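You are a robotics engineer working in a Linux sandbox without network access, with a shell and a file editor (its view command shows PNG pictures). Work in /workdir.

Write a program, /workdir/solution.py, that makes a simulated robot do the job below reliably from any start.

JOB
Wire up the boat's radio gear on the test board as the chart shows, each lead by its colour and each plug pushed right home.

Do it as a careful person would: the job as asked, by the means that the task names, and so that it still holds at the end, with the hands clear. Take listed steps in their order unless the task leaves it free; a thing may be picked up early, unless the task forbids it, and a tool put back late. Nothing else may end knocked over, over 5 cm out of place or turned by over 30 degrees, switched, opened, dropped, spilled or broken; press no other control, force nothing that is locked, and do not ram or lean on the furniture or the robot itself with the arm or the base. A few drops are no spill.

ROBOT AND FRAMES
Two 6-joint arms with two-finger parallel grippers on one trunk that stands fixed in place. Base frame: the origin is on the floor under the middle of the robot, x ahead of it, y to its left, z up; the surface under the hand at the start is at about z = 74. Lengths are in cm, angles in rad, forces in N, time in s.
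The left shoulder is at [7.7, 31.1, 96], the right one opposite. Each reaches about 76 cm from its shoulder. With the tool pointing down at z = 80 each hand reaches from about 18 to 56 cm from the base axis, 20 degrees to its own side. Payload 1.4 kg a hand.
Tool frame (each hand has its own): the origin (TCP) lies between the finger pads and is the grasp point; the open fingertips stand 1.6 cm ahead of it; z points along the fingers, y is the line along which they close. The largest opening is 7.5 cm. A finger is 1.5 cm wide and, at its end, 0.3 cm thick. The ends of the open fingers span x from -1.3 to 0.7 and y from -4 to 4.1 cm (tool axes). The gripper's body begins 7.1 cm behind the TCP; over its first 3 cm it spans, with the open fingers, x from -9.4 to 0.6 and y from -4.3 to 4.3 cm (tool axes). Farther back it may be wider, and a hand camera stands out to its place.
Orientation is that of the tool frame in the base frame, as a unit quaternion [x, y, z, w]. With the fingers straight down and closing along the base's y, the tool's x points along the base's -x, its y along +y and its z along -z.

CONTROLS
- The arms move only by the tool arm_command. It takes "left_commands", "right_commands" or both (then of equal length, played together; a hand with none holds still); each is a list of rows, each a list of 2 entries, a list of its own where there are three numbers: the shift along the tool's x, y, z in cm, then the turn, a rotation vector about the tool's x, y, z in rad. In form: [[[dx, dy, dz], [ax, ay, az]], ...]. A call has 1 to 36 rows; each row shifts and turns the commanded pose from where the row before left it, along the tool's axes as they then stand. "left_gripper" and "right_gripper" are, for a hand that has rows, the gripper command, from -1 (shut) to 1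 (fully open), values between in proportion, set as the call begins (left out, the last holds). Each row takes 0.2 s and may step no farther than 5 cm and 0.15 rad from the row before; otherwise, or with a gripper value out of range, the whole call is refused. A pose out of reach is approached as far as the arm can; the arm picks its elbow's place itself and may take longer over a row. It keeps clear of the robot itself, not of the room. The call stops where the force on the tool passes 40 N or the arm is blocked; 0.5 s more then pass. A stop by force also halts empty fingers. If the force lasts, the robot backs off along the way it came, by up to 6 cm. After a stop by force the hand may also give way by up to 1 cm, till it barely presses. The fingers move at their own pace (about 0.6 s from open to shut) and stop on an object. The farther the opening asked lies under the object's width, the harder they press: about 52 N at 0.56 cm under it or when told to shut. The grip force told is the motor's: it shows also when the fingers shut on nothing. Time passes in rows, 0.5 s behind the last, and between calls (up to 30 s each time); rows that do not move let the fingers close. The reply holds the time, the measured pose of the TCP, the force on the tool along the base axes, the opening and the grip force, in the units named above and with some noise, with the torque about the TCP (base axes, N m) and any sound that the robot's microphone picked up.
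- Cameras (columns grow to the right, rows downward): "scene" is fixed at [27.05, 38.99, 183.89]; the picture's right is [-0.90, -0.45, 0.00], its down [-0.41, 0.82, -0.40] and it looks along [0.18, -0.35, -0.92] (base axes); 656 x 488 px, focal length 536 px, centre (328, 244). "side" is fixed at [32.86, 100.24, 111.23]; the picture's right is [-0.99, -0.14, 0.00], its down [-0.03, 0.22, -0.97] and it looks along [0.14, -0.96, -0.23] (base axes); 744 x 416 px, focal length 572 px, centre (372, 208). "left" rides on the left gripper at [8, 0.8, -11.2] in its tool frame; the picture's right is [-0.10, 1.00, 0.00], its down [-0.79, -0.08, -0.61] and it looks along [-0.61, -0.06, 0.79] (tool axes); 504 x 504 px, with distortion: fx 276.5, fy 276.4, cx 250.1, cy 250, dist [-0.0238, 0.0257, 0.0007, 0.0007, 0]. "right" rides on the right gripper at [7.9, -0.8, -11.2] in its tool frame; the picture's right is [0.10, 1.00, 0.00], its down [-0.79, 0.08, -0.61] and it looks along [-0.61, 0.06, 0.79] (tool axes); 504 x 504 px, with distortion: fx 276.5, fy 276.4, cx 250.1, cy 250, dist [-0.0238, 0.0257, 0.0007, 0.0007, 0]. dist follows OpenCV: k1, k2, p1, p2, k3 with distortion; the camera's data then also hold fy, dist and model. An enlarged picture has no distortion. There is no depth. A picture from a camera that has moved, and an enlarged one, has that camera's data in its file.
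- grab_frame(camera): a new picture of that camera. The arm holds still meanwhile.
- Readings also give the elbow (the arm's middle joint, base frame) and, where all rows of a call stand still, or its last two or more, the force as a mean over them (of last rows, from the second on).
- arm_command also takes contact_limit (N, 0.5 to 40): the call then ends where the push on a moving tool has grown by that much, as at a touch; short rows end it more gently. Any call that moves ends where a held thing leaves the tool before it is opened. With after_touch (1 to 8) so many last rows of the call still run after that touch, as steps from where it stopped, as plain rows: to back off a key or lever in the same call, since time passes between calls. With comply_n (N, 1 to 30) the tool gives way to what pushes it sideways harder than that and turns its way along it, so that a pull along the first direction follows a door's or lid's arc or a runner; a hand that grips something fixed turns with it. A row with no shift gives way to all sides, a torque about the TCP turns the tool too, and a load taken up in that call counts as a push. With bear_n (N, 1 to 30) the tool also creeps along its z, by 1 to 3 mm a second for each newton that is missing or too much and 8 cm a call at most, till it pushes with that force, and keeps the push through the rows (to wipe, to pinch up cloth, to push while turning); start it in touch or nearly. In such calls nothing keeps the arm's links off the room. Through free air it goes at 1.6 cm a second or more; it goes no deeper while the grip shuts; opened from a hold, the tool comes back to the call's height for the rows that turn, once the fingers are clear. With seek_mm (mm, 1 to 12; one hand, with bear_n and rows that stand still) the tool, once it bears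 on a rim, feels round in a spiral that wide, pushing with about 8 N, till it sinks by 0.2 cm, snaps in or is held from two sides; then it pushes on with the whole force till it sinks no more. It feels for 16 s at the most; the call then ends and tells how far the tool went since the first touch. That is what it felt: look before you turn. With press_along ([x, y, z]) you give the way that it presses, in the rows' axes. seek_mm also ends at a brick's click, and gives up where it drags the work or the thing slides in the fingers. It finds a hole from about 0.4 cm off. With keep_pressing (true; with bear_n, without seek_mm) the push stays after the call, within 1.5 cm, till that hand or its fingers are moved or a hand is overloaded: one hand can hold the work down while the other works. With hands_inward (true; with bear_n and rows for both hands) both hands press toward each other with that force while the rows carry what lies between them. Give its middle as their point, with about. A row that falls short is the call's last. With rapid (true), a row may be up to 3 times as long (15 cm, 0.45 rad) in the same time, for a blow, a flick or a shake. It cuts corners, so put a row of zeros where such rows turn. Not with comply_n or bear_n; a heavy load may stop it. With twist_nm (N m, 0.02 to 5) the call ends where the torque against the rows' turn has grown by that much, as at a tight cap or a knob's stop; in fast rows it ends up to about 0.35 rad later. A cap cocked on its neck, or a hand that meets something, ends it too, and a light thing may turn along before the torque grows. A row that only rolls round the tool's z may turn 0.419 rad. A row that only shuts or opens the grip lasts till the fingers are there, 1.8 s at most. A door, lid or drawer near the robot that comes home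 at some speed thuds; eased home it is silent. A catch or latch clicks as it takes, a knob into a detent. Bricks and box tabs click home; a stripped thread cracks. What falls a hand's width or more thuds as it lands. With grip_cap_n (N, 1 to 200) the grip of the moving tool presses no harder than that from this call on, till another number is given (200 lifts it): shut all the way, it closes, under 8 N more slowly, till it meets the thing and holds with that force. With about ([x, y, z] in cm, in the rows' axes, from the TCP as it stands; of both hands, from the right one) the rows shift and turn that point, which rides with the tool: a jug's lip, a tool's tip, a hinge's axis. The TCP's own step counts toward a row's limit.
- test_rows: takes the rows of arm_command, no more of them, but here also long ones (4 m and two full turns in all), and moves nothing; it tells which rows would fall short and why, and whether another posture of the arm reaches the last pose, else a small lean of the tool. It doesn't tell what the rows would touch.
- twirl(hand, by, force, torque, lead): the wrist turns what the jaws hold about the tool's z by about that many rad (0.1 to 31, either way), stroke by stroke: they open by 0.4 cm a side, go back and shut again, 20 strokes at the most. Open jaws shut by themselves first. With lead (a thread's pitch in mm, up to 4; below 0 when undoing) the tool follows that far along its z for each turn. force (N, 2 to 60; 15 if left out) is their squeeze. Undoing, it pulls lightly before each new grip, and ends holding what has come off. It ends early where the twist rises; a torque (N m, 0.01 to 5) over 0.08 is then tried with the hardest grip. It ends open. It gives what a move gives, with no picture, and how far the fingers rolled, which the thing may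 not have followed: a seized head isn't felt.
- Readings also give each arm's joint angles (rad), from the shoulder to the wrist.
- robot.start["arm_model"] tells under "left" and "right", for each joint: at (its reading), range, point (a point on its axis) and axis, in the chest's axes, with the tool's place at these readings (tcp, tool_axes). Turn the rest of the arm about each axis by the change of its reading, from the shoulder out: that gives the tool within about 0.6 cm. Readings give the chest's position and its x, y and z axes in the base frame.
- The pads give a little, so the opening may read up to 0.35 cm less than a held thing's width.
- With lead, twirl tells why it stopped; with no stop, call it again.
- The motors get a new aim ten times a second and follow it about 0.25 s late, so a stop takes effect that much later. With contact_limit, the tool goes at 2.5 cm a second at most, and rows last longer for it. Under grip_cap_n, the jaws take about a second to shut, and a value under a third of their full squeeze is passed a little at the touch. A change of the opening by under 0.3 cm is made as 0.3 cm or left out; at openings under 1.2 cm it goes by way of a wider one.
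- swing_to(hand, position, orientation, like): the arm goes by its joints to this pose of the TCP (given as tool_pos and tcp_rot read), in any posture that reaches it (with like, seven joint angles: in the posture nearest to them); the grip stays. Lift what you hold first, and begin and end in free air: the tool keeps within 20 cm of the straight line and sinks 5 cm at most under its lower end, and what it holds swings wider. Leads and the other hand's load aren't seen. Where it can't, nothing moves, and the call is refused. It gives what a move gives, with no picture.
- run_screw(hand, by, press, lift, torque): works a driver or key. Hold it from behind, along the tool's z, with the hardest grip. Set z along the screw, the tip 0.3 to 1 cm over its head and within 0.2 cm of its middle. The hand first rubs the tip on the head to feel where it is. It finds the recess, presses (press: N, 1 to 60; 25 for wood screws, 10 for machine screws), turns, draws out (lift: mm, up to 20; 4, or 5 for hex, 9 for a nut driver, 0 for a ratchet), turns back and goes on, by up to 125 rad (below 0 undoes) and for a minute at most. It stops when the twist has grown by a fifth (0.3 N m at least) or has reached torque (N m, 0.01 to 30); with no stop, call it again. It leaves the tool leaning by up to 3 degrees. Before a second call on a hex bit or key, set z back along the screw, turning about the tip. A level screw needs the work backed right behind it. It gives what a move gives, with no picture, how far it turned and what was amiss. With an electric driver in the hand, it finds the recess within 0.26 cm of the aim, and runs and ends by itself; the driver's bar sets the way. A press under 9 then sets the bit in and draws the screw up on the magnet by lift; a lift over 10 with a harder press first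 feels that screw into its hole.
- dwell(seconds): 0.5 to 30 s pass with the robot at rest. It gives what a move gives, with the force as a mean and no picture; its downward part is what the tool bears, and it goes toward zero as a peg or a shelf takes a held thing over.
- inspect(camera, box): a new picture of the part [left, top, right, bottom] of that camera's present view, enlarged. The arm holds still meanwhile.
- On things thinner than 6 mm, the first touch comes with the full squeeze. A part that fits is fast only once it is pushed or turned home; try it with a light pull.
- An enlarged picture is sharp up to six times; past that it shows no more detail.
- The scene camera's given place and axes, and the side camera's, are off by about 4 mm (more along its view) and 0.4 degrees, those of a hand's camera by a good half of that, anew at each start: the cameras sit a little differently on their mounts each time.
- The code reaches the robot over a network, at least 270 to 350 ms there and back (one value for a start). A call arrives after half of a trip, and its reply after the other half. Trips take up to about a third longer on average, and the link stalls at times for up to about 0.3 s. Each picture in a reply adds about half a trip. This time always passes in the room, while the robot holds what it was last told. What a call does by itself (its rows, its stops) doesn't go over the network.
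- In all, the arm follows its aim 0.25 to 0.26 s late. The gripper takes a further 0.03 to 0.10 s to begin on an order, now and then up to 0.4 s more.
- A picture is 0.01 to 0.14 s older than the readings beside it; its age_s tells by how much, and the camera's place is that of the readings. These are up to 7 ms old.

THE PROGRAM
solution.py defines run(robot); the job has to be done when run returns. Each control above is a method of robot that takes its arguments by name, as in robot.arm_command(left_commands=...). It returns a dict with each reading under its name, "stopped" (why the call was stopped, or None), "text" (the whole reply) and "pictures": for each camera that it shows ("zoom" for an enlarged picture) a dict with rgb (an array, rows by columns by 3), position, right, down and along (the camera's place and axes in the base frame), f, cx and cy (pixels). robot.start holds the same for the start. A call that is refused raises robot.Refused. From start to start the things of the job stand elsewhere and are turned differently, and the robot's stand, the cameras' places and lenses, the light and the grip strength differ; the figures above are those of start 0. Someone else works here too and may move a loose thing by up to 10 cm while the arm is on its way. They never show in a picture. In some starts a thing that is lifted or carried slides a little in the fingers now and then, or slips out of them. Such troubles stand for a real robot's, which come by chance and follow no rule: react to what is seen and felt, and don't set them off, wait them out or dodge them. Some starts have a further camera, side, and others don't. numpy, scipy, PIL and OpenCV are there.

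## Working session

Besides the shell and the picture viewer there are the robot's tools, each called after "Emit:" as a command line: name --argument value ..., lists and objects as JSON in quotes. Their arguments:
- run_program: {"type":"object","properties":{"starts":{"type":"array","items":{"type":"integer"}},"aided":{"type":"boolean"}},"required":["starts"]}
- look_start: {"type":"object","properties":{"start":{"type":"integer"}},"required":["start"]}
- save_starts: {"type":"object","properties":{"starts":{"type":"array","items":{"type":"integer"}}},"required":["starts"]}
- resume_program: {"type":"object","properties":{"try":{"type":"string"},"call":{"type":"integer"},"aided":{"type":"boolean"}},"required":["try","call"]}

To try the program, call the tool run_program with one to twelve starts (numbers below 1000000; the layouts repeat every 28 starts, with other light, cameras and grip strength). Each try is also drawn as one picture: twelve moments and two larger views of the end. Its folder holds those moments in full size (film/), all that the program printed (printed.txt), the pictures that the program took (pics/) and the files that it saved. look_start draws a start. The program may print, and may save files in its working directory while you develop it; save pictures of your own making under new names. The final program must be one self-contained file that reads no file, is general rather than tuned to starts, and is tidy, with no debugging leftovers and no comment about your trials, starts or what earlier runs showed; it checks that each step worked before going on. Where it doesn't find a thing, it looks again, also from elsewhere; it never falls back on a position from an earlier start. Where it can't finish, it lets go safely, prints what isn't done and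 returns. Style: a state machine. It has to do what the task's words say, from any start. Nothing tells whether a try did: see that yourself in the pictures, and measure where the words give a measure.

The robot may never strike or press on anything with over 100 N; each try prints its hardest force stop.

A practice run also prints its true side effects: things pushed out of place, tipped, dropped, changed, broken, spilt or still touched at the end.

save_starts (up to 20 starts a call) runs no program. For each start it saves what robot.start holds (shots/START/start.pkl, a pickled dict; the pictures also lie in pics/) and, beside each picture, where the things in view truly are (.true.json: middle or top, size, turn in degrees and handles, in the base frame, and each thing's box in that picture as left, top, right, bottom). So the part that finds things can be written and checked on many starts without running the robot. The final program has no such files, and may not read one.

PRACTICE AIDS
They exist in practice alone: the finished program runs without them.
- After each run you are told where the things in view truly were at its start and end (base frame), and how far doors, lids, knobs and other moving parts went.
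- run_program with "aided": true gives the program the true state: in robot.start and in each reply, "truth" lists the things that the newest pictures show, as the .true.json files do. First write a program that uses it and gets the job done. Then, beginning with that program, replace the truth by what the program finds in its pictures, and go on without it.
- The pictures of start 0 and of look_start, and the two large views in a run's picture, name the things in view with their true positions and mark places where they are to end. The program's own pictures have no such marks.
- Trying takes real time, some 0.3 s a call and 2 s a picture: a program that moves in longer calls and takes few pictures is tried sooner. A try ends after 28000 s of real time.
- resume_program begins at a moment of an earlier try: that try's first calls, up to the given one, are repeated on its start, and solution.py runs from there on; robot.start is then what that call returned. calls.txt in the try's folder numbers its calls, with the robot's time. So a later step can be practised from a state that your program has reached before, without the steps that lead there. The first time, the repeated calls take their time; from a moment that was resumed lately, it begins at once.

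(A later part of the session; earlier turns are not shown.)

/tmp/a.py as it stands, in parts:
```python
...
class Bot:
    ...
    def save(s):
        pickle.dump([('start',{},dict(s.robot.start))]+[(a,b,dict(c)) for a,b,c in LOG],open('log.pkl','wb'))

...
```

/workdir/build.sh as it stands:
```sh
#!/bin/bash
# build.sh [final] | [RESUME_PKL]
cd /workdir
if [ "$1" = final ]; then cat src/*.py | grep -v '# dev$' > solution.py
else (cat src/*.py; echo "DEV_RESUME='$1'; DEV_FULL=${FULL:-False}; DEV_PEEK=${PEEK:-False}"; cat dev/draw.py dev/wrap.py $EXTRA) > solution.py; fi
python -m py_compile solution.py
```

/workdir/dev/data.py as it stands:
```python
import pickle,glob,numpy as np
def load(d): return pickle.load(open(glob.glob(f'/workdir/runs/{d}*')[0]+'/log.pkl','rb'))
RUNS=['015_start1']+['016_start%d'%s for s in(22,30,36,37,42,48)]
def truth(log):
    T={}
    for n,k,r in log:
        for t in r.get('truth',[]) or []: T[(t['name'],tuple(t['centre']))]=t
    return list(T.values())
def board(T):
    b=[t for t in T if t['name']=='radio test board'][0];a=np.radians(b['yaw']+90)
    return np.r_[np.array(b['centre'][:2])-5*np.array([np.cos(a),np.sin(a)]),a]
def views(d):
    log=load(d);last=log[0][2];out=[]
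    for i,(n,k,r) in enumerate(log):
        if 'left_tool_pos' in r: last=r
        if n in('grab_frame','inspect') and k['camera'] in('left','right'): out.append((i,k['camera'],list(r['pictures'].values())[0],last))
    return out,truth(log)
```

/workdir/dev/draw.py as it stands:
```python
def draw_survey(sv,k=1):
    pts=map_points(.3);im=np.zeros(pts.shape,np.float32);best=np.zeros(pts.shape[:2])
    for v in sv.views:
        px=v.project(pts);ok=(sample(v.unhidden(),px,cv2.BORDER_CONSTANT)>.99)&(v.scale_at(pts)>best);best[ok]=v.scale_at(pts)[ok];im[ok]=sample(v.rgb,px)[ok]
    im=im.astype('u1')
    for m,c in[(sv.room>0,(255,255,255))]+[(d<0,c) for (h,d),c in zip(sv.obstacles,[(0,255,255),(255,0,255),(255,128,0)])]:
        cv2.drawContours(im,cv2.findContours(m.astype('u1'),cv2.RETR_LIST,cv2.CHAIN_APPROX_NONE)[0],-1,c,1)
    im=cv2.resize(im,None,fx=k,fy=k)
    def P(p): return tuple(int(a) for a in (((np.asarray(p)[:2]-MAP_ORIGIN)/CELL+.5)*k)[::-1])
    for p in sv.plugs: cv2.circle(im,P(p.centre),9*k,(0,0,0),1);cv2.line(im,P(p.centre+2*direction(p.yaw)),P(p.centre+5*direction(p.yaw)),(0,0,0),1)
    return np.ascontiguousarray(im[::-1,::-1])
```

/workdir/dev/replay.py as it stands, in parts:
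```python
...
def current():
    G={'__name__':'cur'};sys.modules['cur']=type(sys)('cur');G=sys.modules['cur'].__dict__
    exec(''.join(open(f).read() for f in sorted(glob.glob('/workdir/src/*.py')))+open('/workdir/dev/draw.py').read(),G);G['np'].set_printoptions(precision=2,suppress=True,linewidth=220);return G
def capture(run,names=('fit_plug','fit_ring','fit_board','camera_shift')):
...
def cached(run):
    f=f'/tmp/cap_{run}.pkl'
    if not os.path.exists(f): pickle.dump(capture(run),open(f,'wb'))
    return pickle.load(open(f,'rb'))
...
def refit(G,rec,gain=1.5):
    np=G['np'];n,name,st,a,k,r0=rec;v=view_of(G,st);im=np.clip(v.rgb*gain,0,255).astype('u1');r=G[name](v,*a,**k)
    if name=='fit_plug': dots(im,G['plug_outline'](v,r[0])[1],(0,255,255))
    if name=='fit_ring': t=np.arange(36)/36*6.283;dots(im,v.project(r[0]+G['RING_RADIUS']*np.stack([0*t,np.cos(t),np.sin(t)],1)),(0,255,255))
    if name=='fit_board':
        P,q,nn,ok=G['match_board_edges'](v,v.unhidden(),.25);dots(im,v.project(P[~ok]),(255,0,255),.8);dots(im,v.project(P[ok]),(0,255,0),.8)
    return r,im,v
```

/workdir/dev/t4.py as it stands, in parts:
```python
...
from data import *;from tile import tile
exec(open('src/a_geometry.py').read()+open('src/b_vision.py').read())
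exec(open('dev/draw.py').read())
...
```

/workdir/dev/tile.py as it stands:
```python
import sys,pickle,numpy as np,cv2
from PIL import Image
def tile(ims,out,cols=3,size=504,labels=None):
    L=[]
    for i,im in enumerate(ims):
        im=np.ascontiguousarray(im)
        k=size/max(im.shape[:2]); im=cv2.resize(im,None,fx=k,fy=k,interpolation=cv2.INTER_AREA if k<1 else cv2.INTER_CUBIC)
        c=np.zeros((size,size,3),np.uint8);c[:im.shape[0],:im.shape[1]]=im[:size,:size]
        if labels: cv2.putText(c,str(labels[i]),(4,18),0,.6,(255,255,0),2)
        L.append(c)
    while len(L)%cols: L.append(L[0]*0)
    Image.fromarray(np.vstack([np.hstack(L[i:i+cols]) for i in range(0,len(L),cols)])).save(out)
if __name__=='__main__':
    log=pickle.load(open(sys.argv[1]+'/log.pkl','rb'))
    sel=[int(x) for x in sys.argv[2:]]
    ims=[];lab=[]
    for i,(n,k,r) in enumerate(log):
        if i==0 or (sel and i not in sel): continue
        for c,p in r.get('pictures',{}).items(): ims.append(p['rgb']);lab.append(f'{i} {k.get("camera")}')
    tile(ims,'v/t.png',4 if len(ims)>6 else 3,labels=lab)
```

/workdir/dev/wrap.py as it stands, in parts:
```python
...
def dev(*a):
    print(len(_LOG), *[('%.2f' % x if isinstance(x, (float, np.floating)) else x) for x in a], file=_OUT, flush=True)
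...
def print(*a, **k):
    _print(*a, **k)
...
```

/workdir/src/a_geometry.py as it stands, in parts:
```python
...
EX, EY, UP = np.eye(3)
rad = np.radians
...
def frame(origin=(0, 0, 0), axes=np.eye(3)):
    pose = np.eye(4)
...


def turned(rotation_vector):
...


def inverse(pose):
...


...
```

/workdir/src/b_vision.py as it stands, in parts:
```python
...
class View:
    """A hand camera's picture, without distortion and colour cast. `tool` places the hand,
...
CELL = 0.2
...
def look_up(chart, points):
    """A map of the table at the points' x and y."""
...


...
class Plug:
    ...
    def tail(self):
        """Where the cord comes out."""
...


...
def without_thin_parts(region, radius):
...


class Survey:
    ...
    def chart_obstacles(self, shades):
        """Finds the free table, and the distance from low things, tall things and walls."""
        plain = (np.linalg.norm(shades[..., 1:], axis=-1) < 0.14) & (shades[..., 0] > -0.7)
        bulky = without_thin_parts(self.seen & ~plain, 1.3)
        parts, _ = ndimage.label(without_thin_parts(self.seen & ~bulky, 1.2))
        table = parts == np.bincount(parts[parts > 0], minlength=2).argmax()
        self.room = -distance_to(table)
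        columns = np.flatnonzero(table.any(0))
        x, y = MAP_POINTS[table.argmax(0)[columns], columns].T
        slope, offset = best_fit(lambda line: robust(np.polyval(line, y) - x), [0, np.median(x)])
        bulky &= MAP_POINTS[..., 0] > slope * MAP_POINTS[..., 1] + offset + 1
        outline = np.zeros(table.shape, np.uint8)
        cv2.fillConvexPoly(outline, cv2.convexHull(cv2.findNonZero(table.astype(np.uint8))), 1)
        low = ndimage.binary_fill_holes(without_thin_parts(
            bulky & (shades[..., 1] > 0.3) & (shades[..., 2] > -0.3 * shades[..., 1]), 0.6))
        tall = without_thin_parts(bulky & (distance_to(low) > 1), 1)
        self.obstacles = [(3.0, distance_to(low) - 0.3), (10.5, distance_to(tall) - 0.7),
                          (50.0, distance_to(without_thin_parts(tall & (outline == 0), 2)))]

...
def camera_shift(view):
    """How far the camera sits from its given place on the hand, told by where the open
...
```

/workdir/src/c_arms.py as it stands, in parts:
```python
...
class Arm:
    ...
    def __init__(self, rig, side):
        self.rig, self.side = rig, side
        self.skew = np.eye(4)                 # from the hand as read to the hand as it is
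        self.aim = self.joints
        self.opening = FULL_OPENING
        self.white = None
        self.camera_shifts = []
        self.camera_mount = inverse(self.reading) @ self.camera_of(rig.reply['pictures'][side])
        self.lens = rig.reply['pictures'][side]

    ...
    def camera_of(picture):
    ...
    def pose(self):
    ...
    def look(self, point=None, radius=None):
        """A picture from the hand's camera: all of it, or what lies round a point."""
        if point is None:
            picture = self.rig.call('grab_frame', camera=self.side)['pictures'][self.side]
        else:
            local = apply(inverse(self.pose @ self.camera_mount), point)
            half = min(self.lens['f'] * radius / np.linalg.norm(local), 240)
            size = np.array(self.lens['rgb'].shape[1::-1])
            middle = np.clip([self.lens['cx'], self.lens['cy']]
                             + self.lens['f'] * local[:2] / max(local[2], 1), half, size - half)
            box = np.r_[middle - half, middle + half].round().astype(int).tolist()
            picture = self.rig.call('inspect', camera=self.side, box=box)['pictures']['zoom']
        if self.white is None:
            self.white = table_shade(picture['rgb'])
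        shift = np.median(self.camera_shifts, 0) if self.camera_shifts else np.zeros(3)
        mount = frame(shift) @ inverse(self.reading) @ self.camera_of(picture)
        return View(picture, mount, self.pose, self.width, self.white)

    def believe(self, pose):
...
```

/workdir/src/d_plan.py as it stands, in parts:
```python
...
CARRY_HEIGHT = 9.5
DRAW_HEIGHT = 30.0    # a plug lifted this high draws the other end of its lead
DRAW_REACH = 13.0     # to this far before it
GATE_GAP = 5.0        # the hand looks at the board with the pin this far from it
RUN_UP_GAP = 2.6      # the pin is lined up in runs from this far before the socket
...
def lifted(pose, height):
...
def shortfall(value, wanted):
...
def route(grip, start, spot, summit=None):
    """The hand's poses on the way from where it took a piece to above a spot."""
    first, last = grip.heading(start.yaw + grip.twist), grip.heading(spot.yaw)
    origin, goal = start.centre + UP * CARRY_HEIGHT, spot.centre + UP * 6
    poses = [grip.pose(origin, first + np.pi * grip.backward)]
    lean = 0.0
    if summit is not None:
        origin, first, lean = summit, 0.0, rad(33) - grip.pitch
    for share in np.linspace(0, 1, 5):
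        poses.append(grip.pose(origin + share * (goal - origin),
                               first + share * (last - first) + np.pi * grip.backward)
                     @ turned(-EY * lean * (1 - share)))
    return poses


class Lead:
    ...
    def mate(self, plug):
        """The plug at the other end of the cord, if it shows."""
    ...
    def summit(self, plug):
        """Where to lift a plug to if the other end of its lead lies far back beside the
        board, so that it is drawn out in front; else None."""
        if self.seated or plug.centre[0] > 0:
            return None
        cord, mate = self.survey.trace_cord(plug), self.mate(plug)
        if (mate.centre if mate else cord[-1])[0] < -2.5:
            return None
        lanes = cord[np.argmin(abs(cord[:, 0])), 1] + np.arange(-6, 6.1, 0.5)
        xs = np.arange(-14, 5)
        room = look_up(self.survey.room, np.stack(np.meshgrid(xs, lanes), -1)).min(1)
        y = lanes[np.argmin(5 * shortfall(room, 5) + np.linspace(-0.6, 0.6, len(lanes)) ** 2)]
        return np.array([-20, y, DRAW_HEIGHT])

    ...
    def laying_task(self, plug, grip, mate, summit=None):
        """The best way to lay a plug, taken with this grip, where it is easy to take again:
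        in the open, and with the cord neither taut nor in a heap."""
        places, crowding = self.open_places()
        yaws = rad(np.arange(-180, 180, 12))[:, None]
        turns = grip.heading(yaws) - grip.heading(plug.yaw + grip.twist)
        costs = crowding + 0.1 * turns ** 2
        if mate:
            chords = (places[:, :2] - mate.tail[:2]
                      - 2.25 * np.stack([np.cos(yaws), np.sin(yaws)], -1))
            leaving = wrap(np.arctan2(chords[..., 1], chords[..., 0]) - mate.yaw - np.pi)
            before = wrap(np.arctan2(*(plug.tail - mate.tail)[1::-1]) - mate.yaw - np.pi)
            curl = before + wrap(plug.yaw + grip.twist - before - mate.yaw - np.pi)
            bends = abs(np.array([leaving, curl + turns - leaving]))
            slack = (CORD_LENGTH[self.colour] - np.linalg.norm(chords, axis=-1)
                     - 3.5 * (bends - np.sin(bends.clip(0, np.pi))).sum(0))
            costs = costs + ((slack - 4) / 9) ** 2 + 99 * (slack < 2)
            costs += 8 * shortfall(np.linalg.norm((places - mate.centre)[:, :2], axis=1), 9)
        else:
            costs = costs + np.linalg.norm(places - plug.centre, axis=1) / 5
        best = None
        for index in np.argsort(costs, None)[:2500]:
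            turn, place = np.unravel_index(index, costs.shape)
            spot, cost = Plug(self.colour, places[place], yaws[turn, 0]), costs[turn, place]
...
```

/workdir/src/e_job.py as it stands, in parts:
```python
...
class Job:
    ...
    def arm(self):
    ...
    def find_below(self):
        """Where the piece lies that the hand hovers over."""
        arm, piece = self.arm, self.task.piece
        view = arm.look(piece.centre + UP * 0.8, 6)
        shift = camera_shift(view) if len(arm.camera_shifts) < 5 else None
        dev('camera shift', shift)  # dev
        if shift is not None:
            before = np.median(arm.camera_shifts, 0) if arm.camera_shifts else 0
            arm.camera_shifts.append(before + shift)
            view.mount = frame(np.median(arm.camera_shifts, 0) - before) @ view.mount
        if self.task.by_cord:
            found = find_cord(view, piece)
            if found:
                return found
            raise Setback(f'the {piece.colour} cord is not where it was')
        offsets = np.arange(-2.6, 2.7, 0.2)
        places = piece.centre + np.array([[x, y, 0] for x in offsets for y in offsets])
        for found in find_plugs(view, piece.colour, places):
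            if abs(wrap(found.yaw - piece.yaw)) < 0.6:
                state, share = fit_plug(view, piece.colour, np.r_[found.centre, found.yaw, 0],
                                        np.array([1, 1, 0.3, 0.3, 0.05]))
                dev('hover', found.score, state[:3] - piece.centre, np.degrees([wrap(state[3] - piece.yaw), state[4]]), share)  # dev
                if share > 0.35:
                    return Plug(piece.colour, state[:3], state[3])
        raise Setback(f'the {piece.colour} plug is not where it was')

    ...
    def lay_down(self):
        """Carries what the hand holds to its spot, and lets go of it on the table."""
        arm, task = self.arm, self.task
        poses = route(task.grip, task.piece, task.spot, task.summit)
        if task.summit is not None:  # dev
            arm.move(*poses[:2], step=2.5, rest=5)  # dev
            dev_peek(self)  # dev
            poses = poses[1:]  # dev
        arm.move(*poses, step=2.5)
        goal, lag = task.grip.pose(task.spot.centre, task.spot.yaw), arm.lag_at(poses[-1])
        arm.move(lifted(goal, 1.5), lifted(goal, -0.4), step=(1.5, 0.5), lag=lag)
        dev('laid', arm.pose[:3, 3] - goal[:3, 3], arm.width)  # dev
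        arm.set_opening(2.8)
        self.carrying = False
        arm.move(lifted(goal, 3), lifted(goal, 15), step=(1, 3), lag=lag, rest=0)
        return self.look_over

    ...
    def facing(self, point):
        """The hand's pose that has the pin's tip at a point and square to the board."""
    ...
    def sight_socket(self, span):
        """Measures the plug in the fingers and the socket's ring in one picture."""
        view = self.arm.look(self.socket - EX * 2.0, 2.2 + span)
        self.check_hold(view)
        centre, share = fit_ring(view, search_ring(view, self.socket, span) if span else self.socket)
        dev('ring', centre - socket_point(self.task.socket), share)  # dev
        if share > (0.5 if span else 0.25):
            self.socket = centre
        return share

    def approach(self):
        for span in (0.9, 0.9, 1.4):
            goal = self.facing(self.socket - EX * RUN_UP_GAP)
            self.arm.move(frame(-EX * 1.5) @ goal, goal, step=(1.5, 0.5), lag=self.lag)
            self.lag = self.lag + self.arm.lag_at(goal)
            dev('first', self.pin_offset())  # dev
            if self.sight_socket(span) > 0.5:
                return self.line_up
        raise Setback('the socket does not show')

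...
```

```bash
cd /workdir && cut -c1-200 runs/020_start23/dev.txt; cat > dev/maps.py <<'E'
import sys,glob,numpy as np
from PIL import Image,ImageDraw
d=glob.glob(f'/workdir/runs/{sys.argv[1]}*')[0];F=sorted(glob.glob(d+'/map*.png'))
if len(sys.argv)>2: F=[F[int(i)] for i in sys.argv[2:]]
I=[]
for f in F:
    im=Image.open(f).crop((20,40,520,250));ImageDraw.Draw(im).text((2,2),f[-6:-4],fill=(255,255,0));I.append(np.array(im))
c=min(3,len(I))
while len(I)%c: I.append(I[0]*0)
Image.fromarray(np.vstack([np.hstack(I[i:i+c]) for i in range(0,len(I),c)])).save('/workdir/v/m.png')
E
python dev/maps.py 020
```

```text
0 == look_over real 0 t 0.00
4 view left 0.77
5 view right 0.81
5 board [ 48.3 -14.8] 2.60 skews [-0.37 -0.19 -0.04 -0.26 -2.88 -3.1 ] [-0.    0.27 -0.23 -0.44 -0.55  0.39]
5 plugs y(-14.8,-25.2,-96|1.30) y(-9.2,15.6,78|1.27) b(-7.8,-20.0,-96|1.21) b(-4.0,16.2,84|1.24) g(-9.6,32.0,174|1.25) r(-14.6,-30.8,-174|1.29) r(21.8,-29.4,0|1.19) seated []
5 == choose real 7 t 5.10
5 TASK green [-9.6 32. ] 174.00 left [20.  7.  0.] True 3.20 cost 4.37 socket None ('spot', array([-7.4, 20.2]), 48) [-20.    30.59  30.  ] False
5 == take real 10 t 5.10
10 camera shift [-0.04 -0.04  0.32]
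10 hover 1.30 [-0.47 -0.43 -0.04] [0.08 0.26] 0.82
11 above [ 0.17  0.04 -0.  ]
12 down [-0.1   0.13 -0.03] [-1.7, 0.8, 8.3]
13 shut [ 0.02 -0.17 -0.18] 1.10
14 == lay_down real 20 t 27.70
16 peek g[-20.56  29.96  29.2 ]180 g[-9.95 29.88  1.  ]-1
17 peek g[-20.56  29.96  29.2 ]180 g[-9.85 29.88  1.  ]1
19 laid [ 0.46 -0.34  0.51] 1.10
21 == look_over real 45 t 46.60
25 view left 0.84
26 view right 0.81
26 board [ 48.46 -14.94] 2.79 skews [-0.37 -0.26 -0.17  0.55 -2.51 -3.32] [-0.03  0.23 -0.32 -0.19 -0.78  0.32]
26 plugs y(-15.0,-25.0,-96|1.22) y(-9.0,15.4,78|1.22) b(-4.0,16.0,78|1.21) b(-7.8,-20.0,-96|1.17) g(-9.2,32.8,102|1.26) g(-6.4,21.0,48|1.21) r(-15.0,-30.8,-180|1.22) seated []
26 == choose real 50 t 51.60
26 TASK green [-6.4 21. ] 48.00 left [10. -7.  0.] False 3.20 cost 6.24 socket None ('spot', array([-8.8,  3.4]), 0) None False
26 == take real 52 t 51.60
31 camera shift [-1.12  0.19  1.73]
31 hover 1.28 [-0.41  0.41 -0.51] [-6.37 -9.11] 0.84
32 above [ 0.01 -0.29  0.1 ]
33 above [-0.13 -0.13 -0.02]
34 down [-0.07 -0.13  0.72] [-1.5, 0.6, 7.7]
35 shut [-0.25  0.15  0.54] 1.13
36 == lay_down real 68 t 73.90
38 laid [0.24 0.08 0.63] 1.12
40 == look_over real 84 t 85.00
44 view left 0.81
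45 view right 0.83
45 board [ 49.05 -15.21] 1.79 skews [-0.4  -0.34 -0.49  0.62 -3.17 -2.11] [-0.11  0.3  -0.28  0.08 -0.84  1.32]
45 plugs y(-15.0,-24.8,-96|1.28) y(-9.4,16.0,78|1.15) b(-7.8,-20.0,-96|1.20) b(-3.8,16.4,78|1.26) g(-9.2,3.4,0|1.27) g(-5.8,30.6,96|1.22) r(-14.8,-30.8,-180|1.26) seated []
45 == choose real 90 t 90.00
45 TASK green [-9.2  3.4] 0.00 left [35.  0.  0.] False 3.20 cost 1.70 socket 23.25 None None False
45 == take real 91 t 90.00
50 camera shift None
50 hover 1.30 [0.07 0.22 0.11] [3.7  1.07] 0.87
51 above [-0.06  0.1  -0.03]
52 down [-0.03  0.1   0.3 ] [-3.3, 2.5, 4.8]
53 shut [0.07 0.34 0.3 ] 1.10
55 hold [-0.71  0.11 -0.06] [-0.22 -2.3 ] 0.79 1.10
55 !! take: the plug sits badly in the fingers
55 == recover real 104 t 108.40
56 TASK green [-9.86  5.36] 4.00 left [35.  0.  0.] False 3.20 cost 0 socket None ('spot', array([-8.8, -0.8]), -48) None False
56 == lay_down real 108 t 111.30
58 laid [ 0.65 -0.84  0.71] 1.10
60 == look_over real 122 t 123.40
64 view left 0.82
65 view right 0.81
65 board [ 48.81 -15.15] 2.25 skews [-0.41 -0.33 -0.62  1.17 -2.45 -2.31] [-0.1   0.22 -0.28  0.03 -0.89  0.84]
65 plugs y(-14.8,-24.8,-96|1.21) y(-9.2,15.4,78|1.21) b(-7.8,-20.0,-96|1.19) b(-3.8,16.6,78|1.23) g(-8.0,-0.8,-30|1.28) g(-5.8,31.0,66|1.25) r(-14.8,-30.8,-180|1.23) seated []
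65 == choose real 127 t 128.00
65 TASK green [-5.8 31. ] 66.00 left [35.  0.  0.] False 3.20 cost 1.03 socket 23.25 None None False
65 == take real 128 t 128.00
70 camera shift None
70 hover 1.30 [-1.24  1.01  0.22] [1.12 1.91] 0.87
71 above [ 0.05 -0.2   0.11]
72 down [-0.06 -0.12  0.29] [-1.3, -0.9, 8.6]
73 shut [-0.71  0.21  0.24] 1.10
75 hold [-0.73  0.02 -0.07] [-0.45 -2.23] 0.71 1.10
75 !! take: the plug sits badly in the fingers
75 == recover real 140 t 146.40
76 TASK green [-8.81 32.87] 67.00 left [35.  0.  0.] False 3.20 cost 0 socket None ('spot', array([-6. , 28.6]), 48) None False
76 == lay_down real 143 t 148.90
78 laid [ 1.03 -0.91  0.42] 1.10
80 == look_over real 154 t 159.50
84 view left 0.87
85 view right 0.82
85 board [ 49.19 -15.23] 1.21 skews [-0.59 -0.5  -1.09  0.36 -3.32 -2.23] [-0.13  0.47 -0.27  0.18 -0.77  1.79]
85 plugs y(-14.8,-24.8,-96|1.21) y(-9.4,15.4,78|1.22) b(-7.8,-20.0,-96|1.18) b(-3.8,16.6,78|1.24) g(-8.4,0.6,-6|1.30) g(-4.4,27.4,48|1.27) r(-14.8,-30.8,-180|1.24) seated []
85 == choose real 158 t 163.80
85 TASK red [-14.8 -30.8] -180.00 right [20.  0.  0.] True 3.20 cost 4.11 socket None ('spot', array([-8.8, -5. ]), 96) [-20.   -31.69  30.  ] False
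85 == take real 159 t 163.80
90 camera shift [-0.16  0.02  0.04]
90 hover 1.30 [-0.34  0.33  0.38] [2.49 0.61] 0.76
91 above [-0.11 -0.02  0.2 ]
92 down [-0.07  0.   -0.1 ] [-1.7, 0.1, 9.4]
93 shut [-0.01 -0.03 -0.14] 1.10
94 == lay_down real 168 t 182.50
96 peek r[-19.68 -32.36  28.9 ]183 r[ -7.16 -31.42   1.1 ]-10
97 peek r[-19.68 -32.36  28.9 ]183 r[ -7.06 -31.53   1.1 ]-18
99 laid [0.62 0.11 0.46] 1.10
101 == look_over real 189 t 200.00
105 view left 0.85
106 view right 0.78
106 board [ 48.69 -15.06] 2.59 skews [-0.44 -0.17 -0.99  0.89 -1.9  -2.84] [-0.06  0.11 -0.37 -0.15 -0.48  0.7 ]
106 plugs y(-15.0,-24.8,-96|1.21) y(-9.2,15.6,78|1.22) b(-8.0,-20.0,-96|1.20) b(-4.0,16.0,78|1.18) g(-7.8,0.6,-6|1.30) g(-4.2,27.4,48|1.26) r(-5.4,-32.0,-174|1.28) r(-7.8,-5.4,108|1.29) seated []
106 == choose real 194 t 205.50
106 TASK red [-7.8 -5.4] 108.00 right [ 35.   0. -12.] False 3.20 cost 0.96 socket -4.25 None None False
106 == take real 194 t 205.50
111 camera shift [ 0.1  -0.22 -0.09]
111 hover 1.30 [-1.24  0.41  0.39] [-6.43 -5.01] 0.83
112 above [ 0.14 -0.15  0.17]
113 down [ 0.02 -0.12 -0.11] [-0.8, -2.7, 5.8]
114 shut [-0.38 -0.09 -0.16] 1.10
116 hold [0.41 0.06 0.02] [-0.37 -4.44] 0.60 1.10
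116 == carry real 209 t 224.60
117 == sight_board real 214 t 229.90
118 gate 0.59 [ 0.99 -0.28 -0.4 ] [-0.74  0.02  0.5 ]
119 hold [ 0.42 -0.07  0.02] [ 0.05 -4.54] 0.50 1.10
119 == steady_board real 216 t 229.90
122 holder [ 0.09 -0.13  0.81] [ 1.8 17.2  6.6]
122 == approach real 221 t 237.70
123 first [-3.22  0.11  0.07]
124 hold [ 0.46 -0.04  0.03] [ 0.65 -3.69] 0.55 1.10
124 ring [ 0.01 -0.21 -0.06] 0.38
125 first [-2.21  0.27  0.24]
126 hold [ 0.48 -0.07  0.03] [-0.01 -3.84] 0.53 1.10
126 ring [-0.   -0.29 -0.07] 0.25
127 first [-2.5  -0.06  0.01]
128 hold [ 0.37 -0.05  0.02] [ 0.08 -4.3 ] 0.60 1.10
128 ring [ 0.01 -0.3  -0.09] 0.43
128 !! approach: the socket does not show
128 == recover real 234 t 246.40
130 TASK red [-5.61 -4.12] -0.00 right [35.  0.  0.] False 3.20 cost 0 socket None ('spot', array([-11.6, -38.6]), 0) None False
130 == lay_down real 238 t 251.40
132 laid [ 0.34 -0.4   0.07] 1.10
134 == look_over real 252 t 264.40
138 view left 0.85
139 view right 0.83
139 board [ 48.93 -15.09] 1.52 skews [-0.54 -0.27 -1.17  0.5  -2.37 -2.41] [-0.01  0.29  0.15 -0.63 -1.16  1.13]
139 plugs y(-15.0,-25.2,-96|1.23) y(-9.2,15.2,72|1.22) b(-7.8,-20.0,-96|1.20) b(-3.8,16.6,78|1.26) g(-4.4,27.4,48|1.27) g(-8.0,0.4,-6|1.28) r(-10.2,-32.8,-84|1.29) r(-11.8,-39.2,-24|1.29) seated []
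139 == choose real 256 t 269.20
139 == finish real 256 t 269.20
143 !! Not done: yellow (2 not home), blue (2 not home), green (2 not home), red (2 not home)
143 END real 260
```

View /workdir/v/m.png

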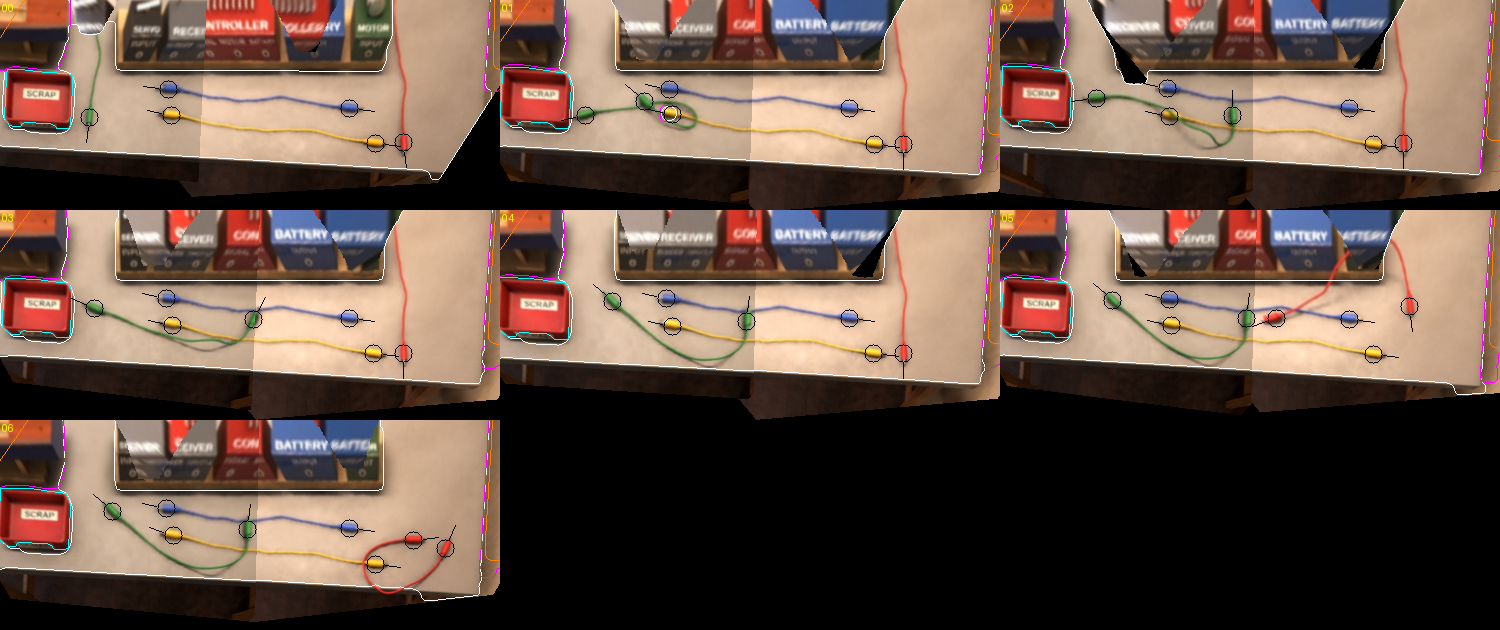

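```bash
cd /workdir && cat > dev/fits.py <<'E'
"""python dev/fits.py RUN name:call ... -> v/t.png with the present code's fits"""
import sys;sys.path.insert(0,'/workdir/dev')
from replay import *
G=current();G['dev']=lambda *a:None;np=G['np']
ims=[];lab=[]
for arg in sys.argv[1:]:
    if ':' not in arg: C=cached(arg);continue
    name,n=arg.split(':')
    for rec in C:
        if rec[0]==int(n) and name in rec[1]:
            r,im,v=refit(G,rec,1.3);print(arg,r);ims.append(im);lab.append(arg)
tile(ims,'/workdir/v/t.png',4 if len(ims)>6 else 3,size=400 if len(ims)>6 else 504,labels=lab)
E
python dev/fits.py 020 shift:10 shift:31 shift:50 plug:55 plug:111 plug:116 ring:124 ring:126
```

```text
shift:10 [-0.04 -0.04  0.32]
shift:31 [-1.12  0.19  1.73]
shift:50 None
plug:55 (array([-0.71,  0.11, -0.06, -0.  , -0.04]), np.float64(0.7857142857142857))
plug:111 (array([-9.04, -4.99,  0.99,  1.77, -0.09]), np.float64(0.8289473684210527))
plug:116 (array([ 0.41,  0.06,  0.02, -0.01, -0.08]), np.float64(0.6046511627906976))
ring:124 (array([ 0.01, -4.46,  3.64]), np.float64(0.375))
ring:126 (array([-0.  , -4.54,  3.63]), np.float64(0.25))
```

View /workdir/v/t.png

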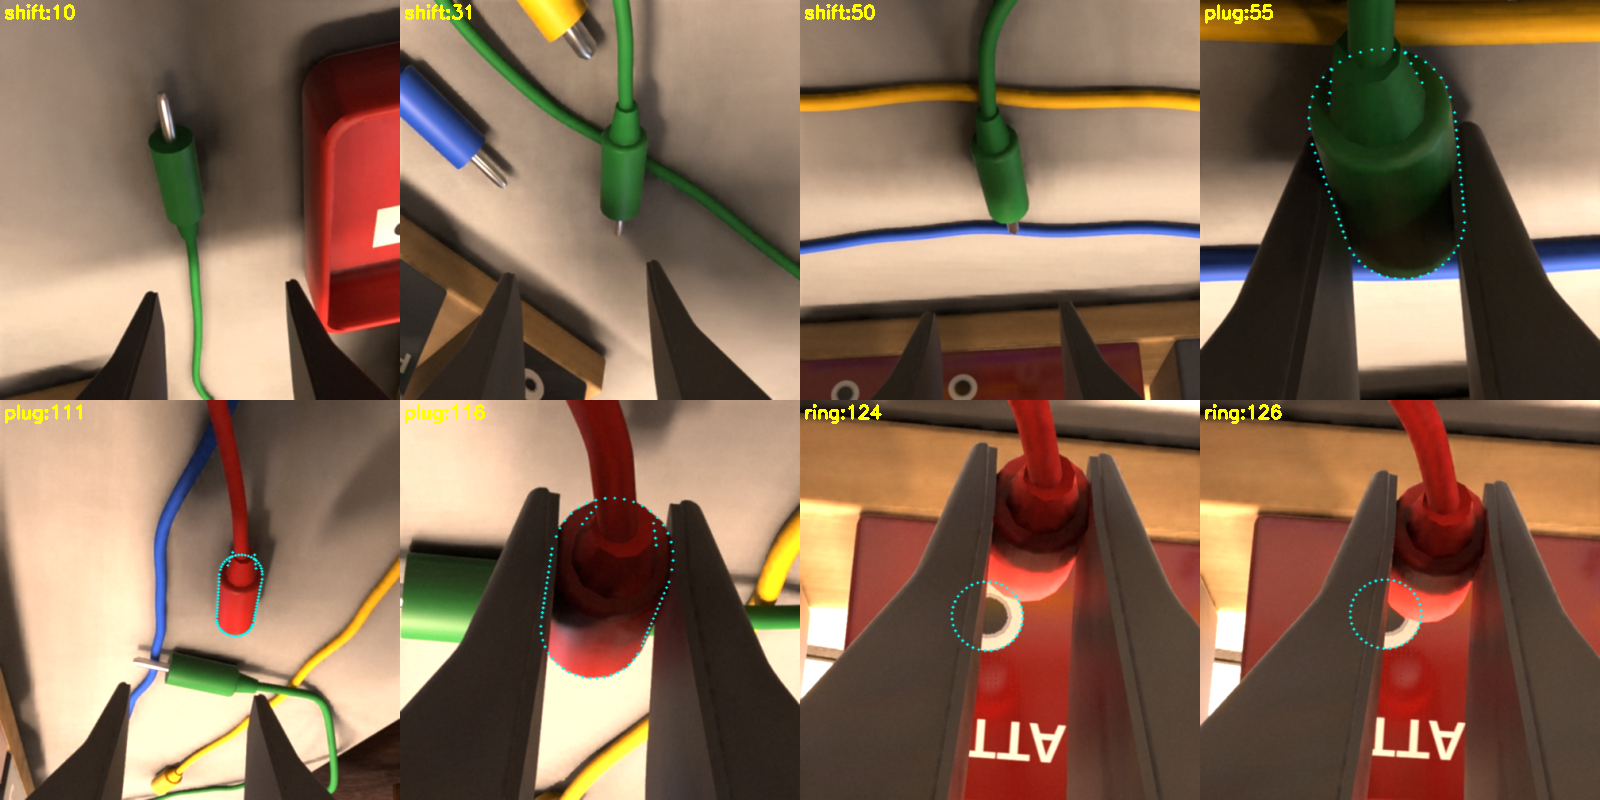

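```bash
cd /workdir && python - <<'E'
def sub(p,a,b):
    s=open(p).read();assert a in s,a;open(p,'w').write(s.replace(a,b))
A,B,C,D,J=['/workdir/src/'+n for n in('a_geometry.py','b_vision.py','c_arms.py','d_plan.py','e_job.py')]
sub(C,"self.camera_shifts = []","self.camera_shifts = [np.zeros(3)]    # estimates of the camera's place on its mount")
sub(C,"""        shift = np.median(self.camera_shifts, 0) if self.camera_shifts else np.zeros(3)
        mount = frame(shift) @ inverse(self.reading) @ self.camera_of(picture)
        return View(picture, mount, self.pose, self.width, self.white)
""","""        mount = inverse(self.reading) @ self.camera_of(picture)
        view = View(picture, mount, self.pose, self.width, self.white)
        shift = camera_shift(view) if point is not None and self.width > 2 else None
        dev('camera shift', shift) if self.width > 2 else 0  # dev
        if shift is not None and np.linalg.norm(shift) < 0.55:
            self.camera_shifts.append(shift)
        view.mount = frame(np.median(self.camera_shifts, 0)) @ mount
        return view
""")
s=open(J).read();a=s.index("        shift = camera_shift(view) if len");b=s.index("        if self.task.by_cord:\n            found");open(J,'w').write(s[:a]+s[b:])
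sub(J,"""        if share > (0.5 if span else 0.25):""","""        if share > 0.27:""")
sub(J,"""        for span in (0.9, 0.9, 1.4):
            goal = self.facing(self.socket - EX * RUN_UP_GAP)
""","""        \"\"\"Brings the pin before its socket, so that the ring shows between the fingers.\"\"\"
        aside = [-RUN_UP_GAP, 0.3 * self.arm.camera_mount[1, 3], -0.1]
        for span, least in ((0.9, 0.5), (0.9, 0.45), (1.4, 0.4), (0.9, 0.3)):
            goal = self.facing(self.socket + aside)
""")
sub(J,"self.sight_socket(span) > 0.5:","self.sight_socket(span) > least:")
sub(J,"lifted(goal, 1.5), lifted(goal, -0.4), step","lifted(goal, 1.5), lifted(goal, -0.8), step")
sub(J,"dev('laid', arm.pose[:3, 3] - goal[:3, 3], arm.width)","dev('laid', arm.pose[:3, 3] - goal[:3, 3], arm.width, self.rig.reply[arm.side + '_contact_force'])")
# obstacles
sub(B,"bulky = without_thin_parts(self.seen & ~plain, 1.3)\n","""bulky = without_thin_parts(self.seen & ~plain, 1.5)
        parts, _ = ndimage.label(bulky)
        bulky &= (np.bincount(parts.ravel()) * CELL ** 2 > 25)[parts]
""")
# draw-out
sub(D,"DRAW_HEIGHT = 30.0 ","DRAW_HEIGHT = 28.0 ")
sub(D,"DRAW_REACH = 13.0 ","DRAW_REACH = 15.0 ")
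sub(D,"        return np.array([-20, y, DRAW_HEIGHT])","""        xs = np.arange(-24, -18.9, 0.5)
        over_table = look_up(self.survey.room, np.c_[xs, np.full(len(xs), y)]) > 0.5
        return np.array([xs[over_table | (xs == xs[-1])][0], y, DRAW_HEIGHT])""")
sub(D,"""    lean = 0.0
    if summit is not None:
        origin, first, lean = summit, 0.0, rad(33) - grip.pitch
    for share in np.linspace(0, 1, 5):
        poses.append(grip.pose(origin + share * (goal - origin),
                               first + share * (last - first) + np.pi * grip.backward)
                     @ turned(-EY * lean * (1 - share)))
""","""    lean, delay = 0.0, 1
    if summit is not None:
        origin, first, lean, delay = summit, 0.0, rad(28) - grip.pitch, 3
    for share in np.linspace(0, 1, 7):
        centre = origin + (goal - origin) * [share ** delay, share, share]
        poses.append(grip.pose(centre, first + share * (last - first) + np.pi * grip.backward)
                     @ turned(-EY * lean * (1 - share)))
""")
sub(D,"- 3.5 * (bends","- 4.5 * (bends")
sub(D,"""        costs = crowding + 0.1 * turns ** 2
        if mate:
            chords = (places[:, :2] - mate.tail[:2]
                      - 2.25 * np.stack([np.cos(yaws), np.sin(yaws)], -1))
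""","""        axes = np.stack([np.cos(yaws), np.sin(yaws)], -1)
        costs = (crowding + 0.1 * turns ** 2
                 + 2 * shortfall(look_up(self.clutter, places[:, :2] + 2 * axes).clip(0), 1.5)
                 + 2 * shortfall(look_up(self.survey.room, places[:, :2] - 7 * axes).clip(0), 2))
        if mate:
            chords = places[:, :2] - 2.25 * axes - mate.tail[:2]
""")
E
./build.sh && python dev/plan1.py | grep -E 'green|red' | cut -c1-170
```

```text
   green [-10.8  37.6] 162 left [20.  7. 12.] back=1 op 2.4 cost 4.8 sock None spot [-15.8   4.8] -132 summit [-19.   31.2  28. ] 0.5s
   red [-22.  -26.8] 162 right [20.  0.  0.] back=1 op 3.2 cost 4.0 sock None spot [-18.6  -7.8] 96 summit [-24.   -34.97  28.  ] 0.6s
   green [-15.6  22. ] -162 left [20.  0.  0.] back=1 op 3.2 cost 4.0 sock None spot [-14.4   3.4] -120 summit [-24.    29.88  28.  ] 2.4s
   red [ -4.  -29.8] -168 right [20.  0.  0.] back=1 op 3.2 cost 4.2 sock None spot [-10.2 -23.2] -72 summit [-19.   -29.92  28.  ] 0.4s
   green [-6.2 33.2] 174 left [ 35.   7. -12.] back=1 op 3.2 cost 5.1 sock None spot [-15.8  21.6] 36 summit [-22.    30.22  28.  ] 1.7s
   red [-13.2 -38.2] -168 right [20.  0.  0.] back=1 op 3.2 cost 4.1 sock None spot [-15.8 -21.8] -96 summit [-23.   -35.01  28.  ] 0.5s
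   green [-14.4  24.2] -168 left [20.  0.  0.] back=1 op 3.2 cost 4.0 sock None spot [-10.2   3.4] -108 summit [-24.    30.38  28.  ] 2.4s
   red [ -6.2 -33.4] -168 right [20.  0.  0.] back=1 op 3.2 cost 4.2 sock None spot [ -8.8 -23.2] -60 summit [-19.   -32.21  28.  ] 0.5s
   green [-10.8  29. ] -180 left [20.  0.  0.] back=1 op 3.2 cost 4.1 sock None spot [-17.2   4.8] -144 summit [-20.    31.33  28.  ] 3.1s
   red [-12.2 -32. ] -174 right [20.  0.  0.] back=1 op 3.2 cost 4.1 sock None spot [-17.2  -3.6] 108 summit [-24.   -32.28  28.  ] 0.6s
   green [-18.2  23.8] -168 left [20.  0.  0.] back=1 op 3.2 cost 4.1 sock None spot [-15.8   2. ] -120 summit [-24.    28.03  28.  ] 3.0s
   red [ -1.  -42.4] -150 right [20.  0.  0.] back=1 op 3.2 cost 4.1 sock None spot [ -6. -26.] -84 summit [-19.   -35.27  28.  ] 0.5s
```

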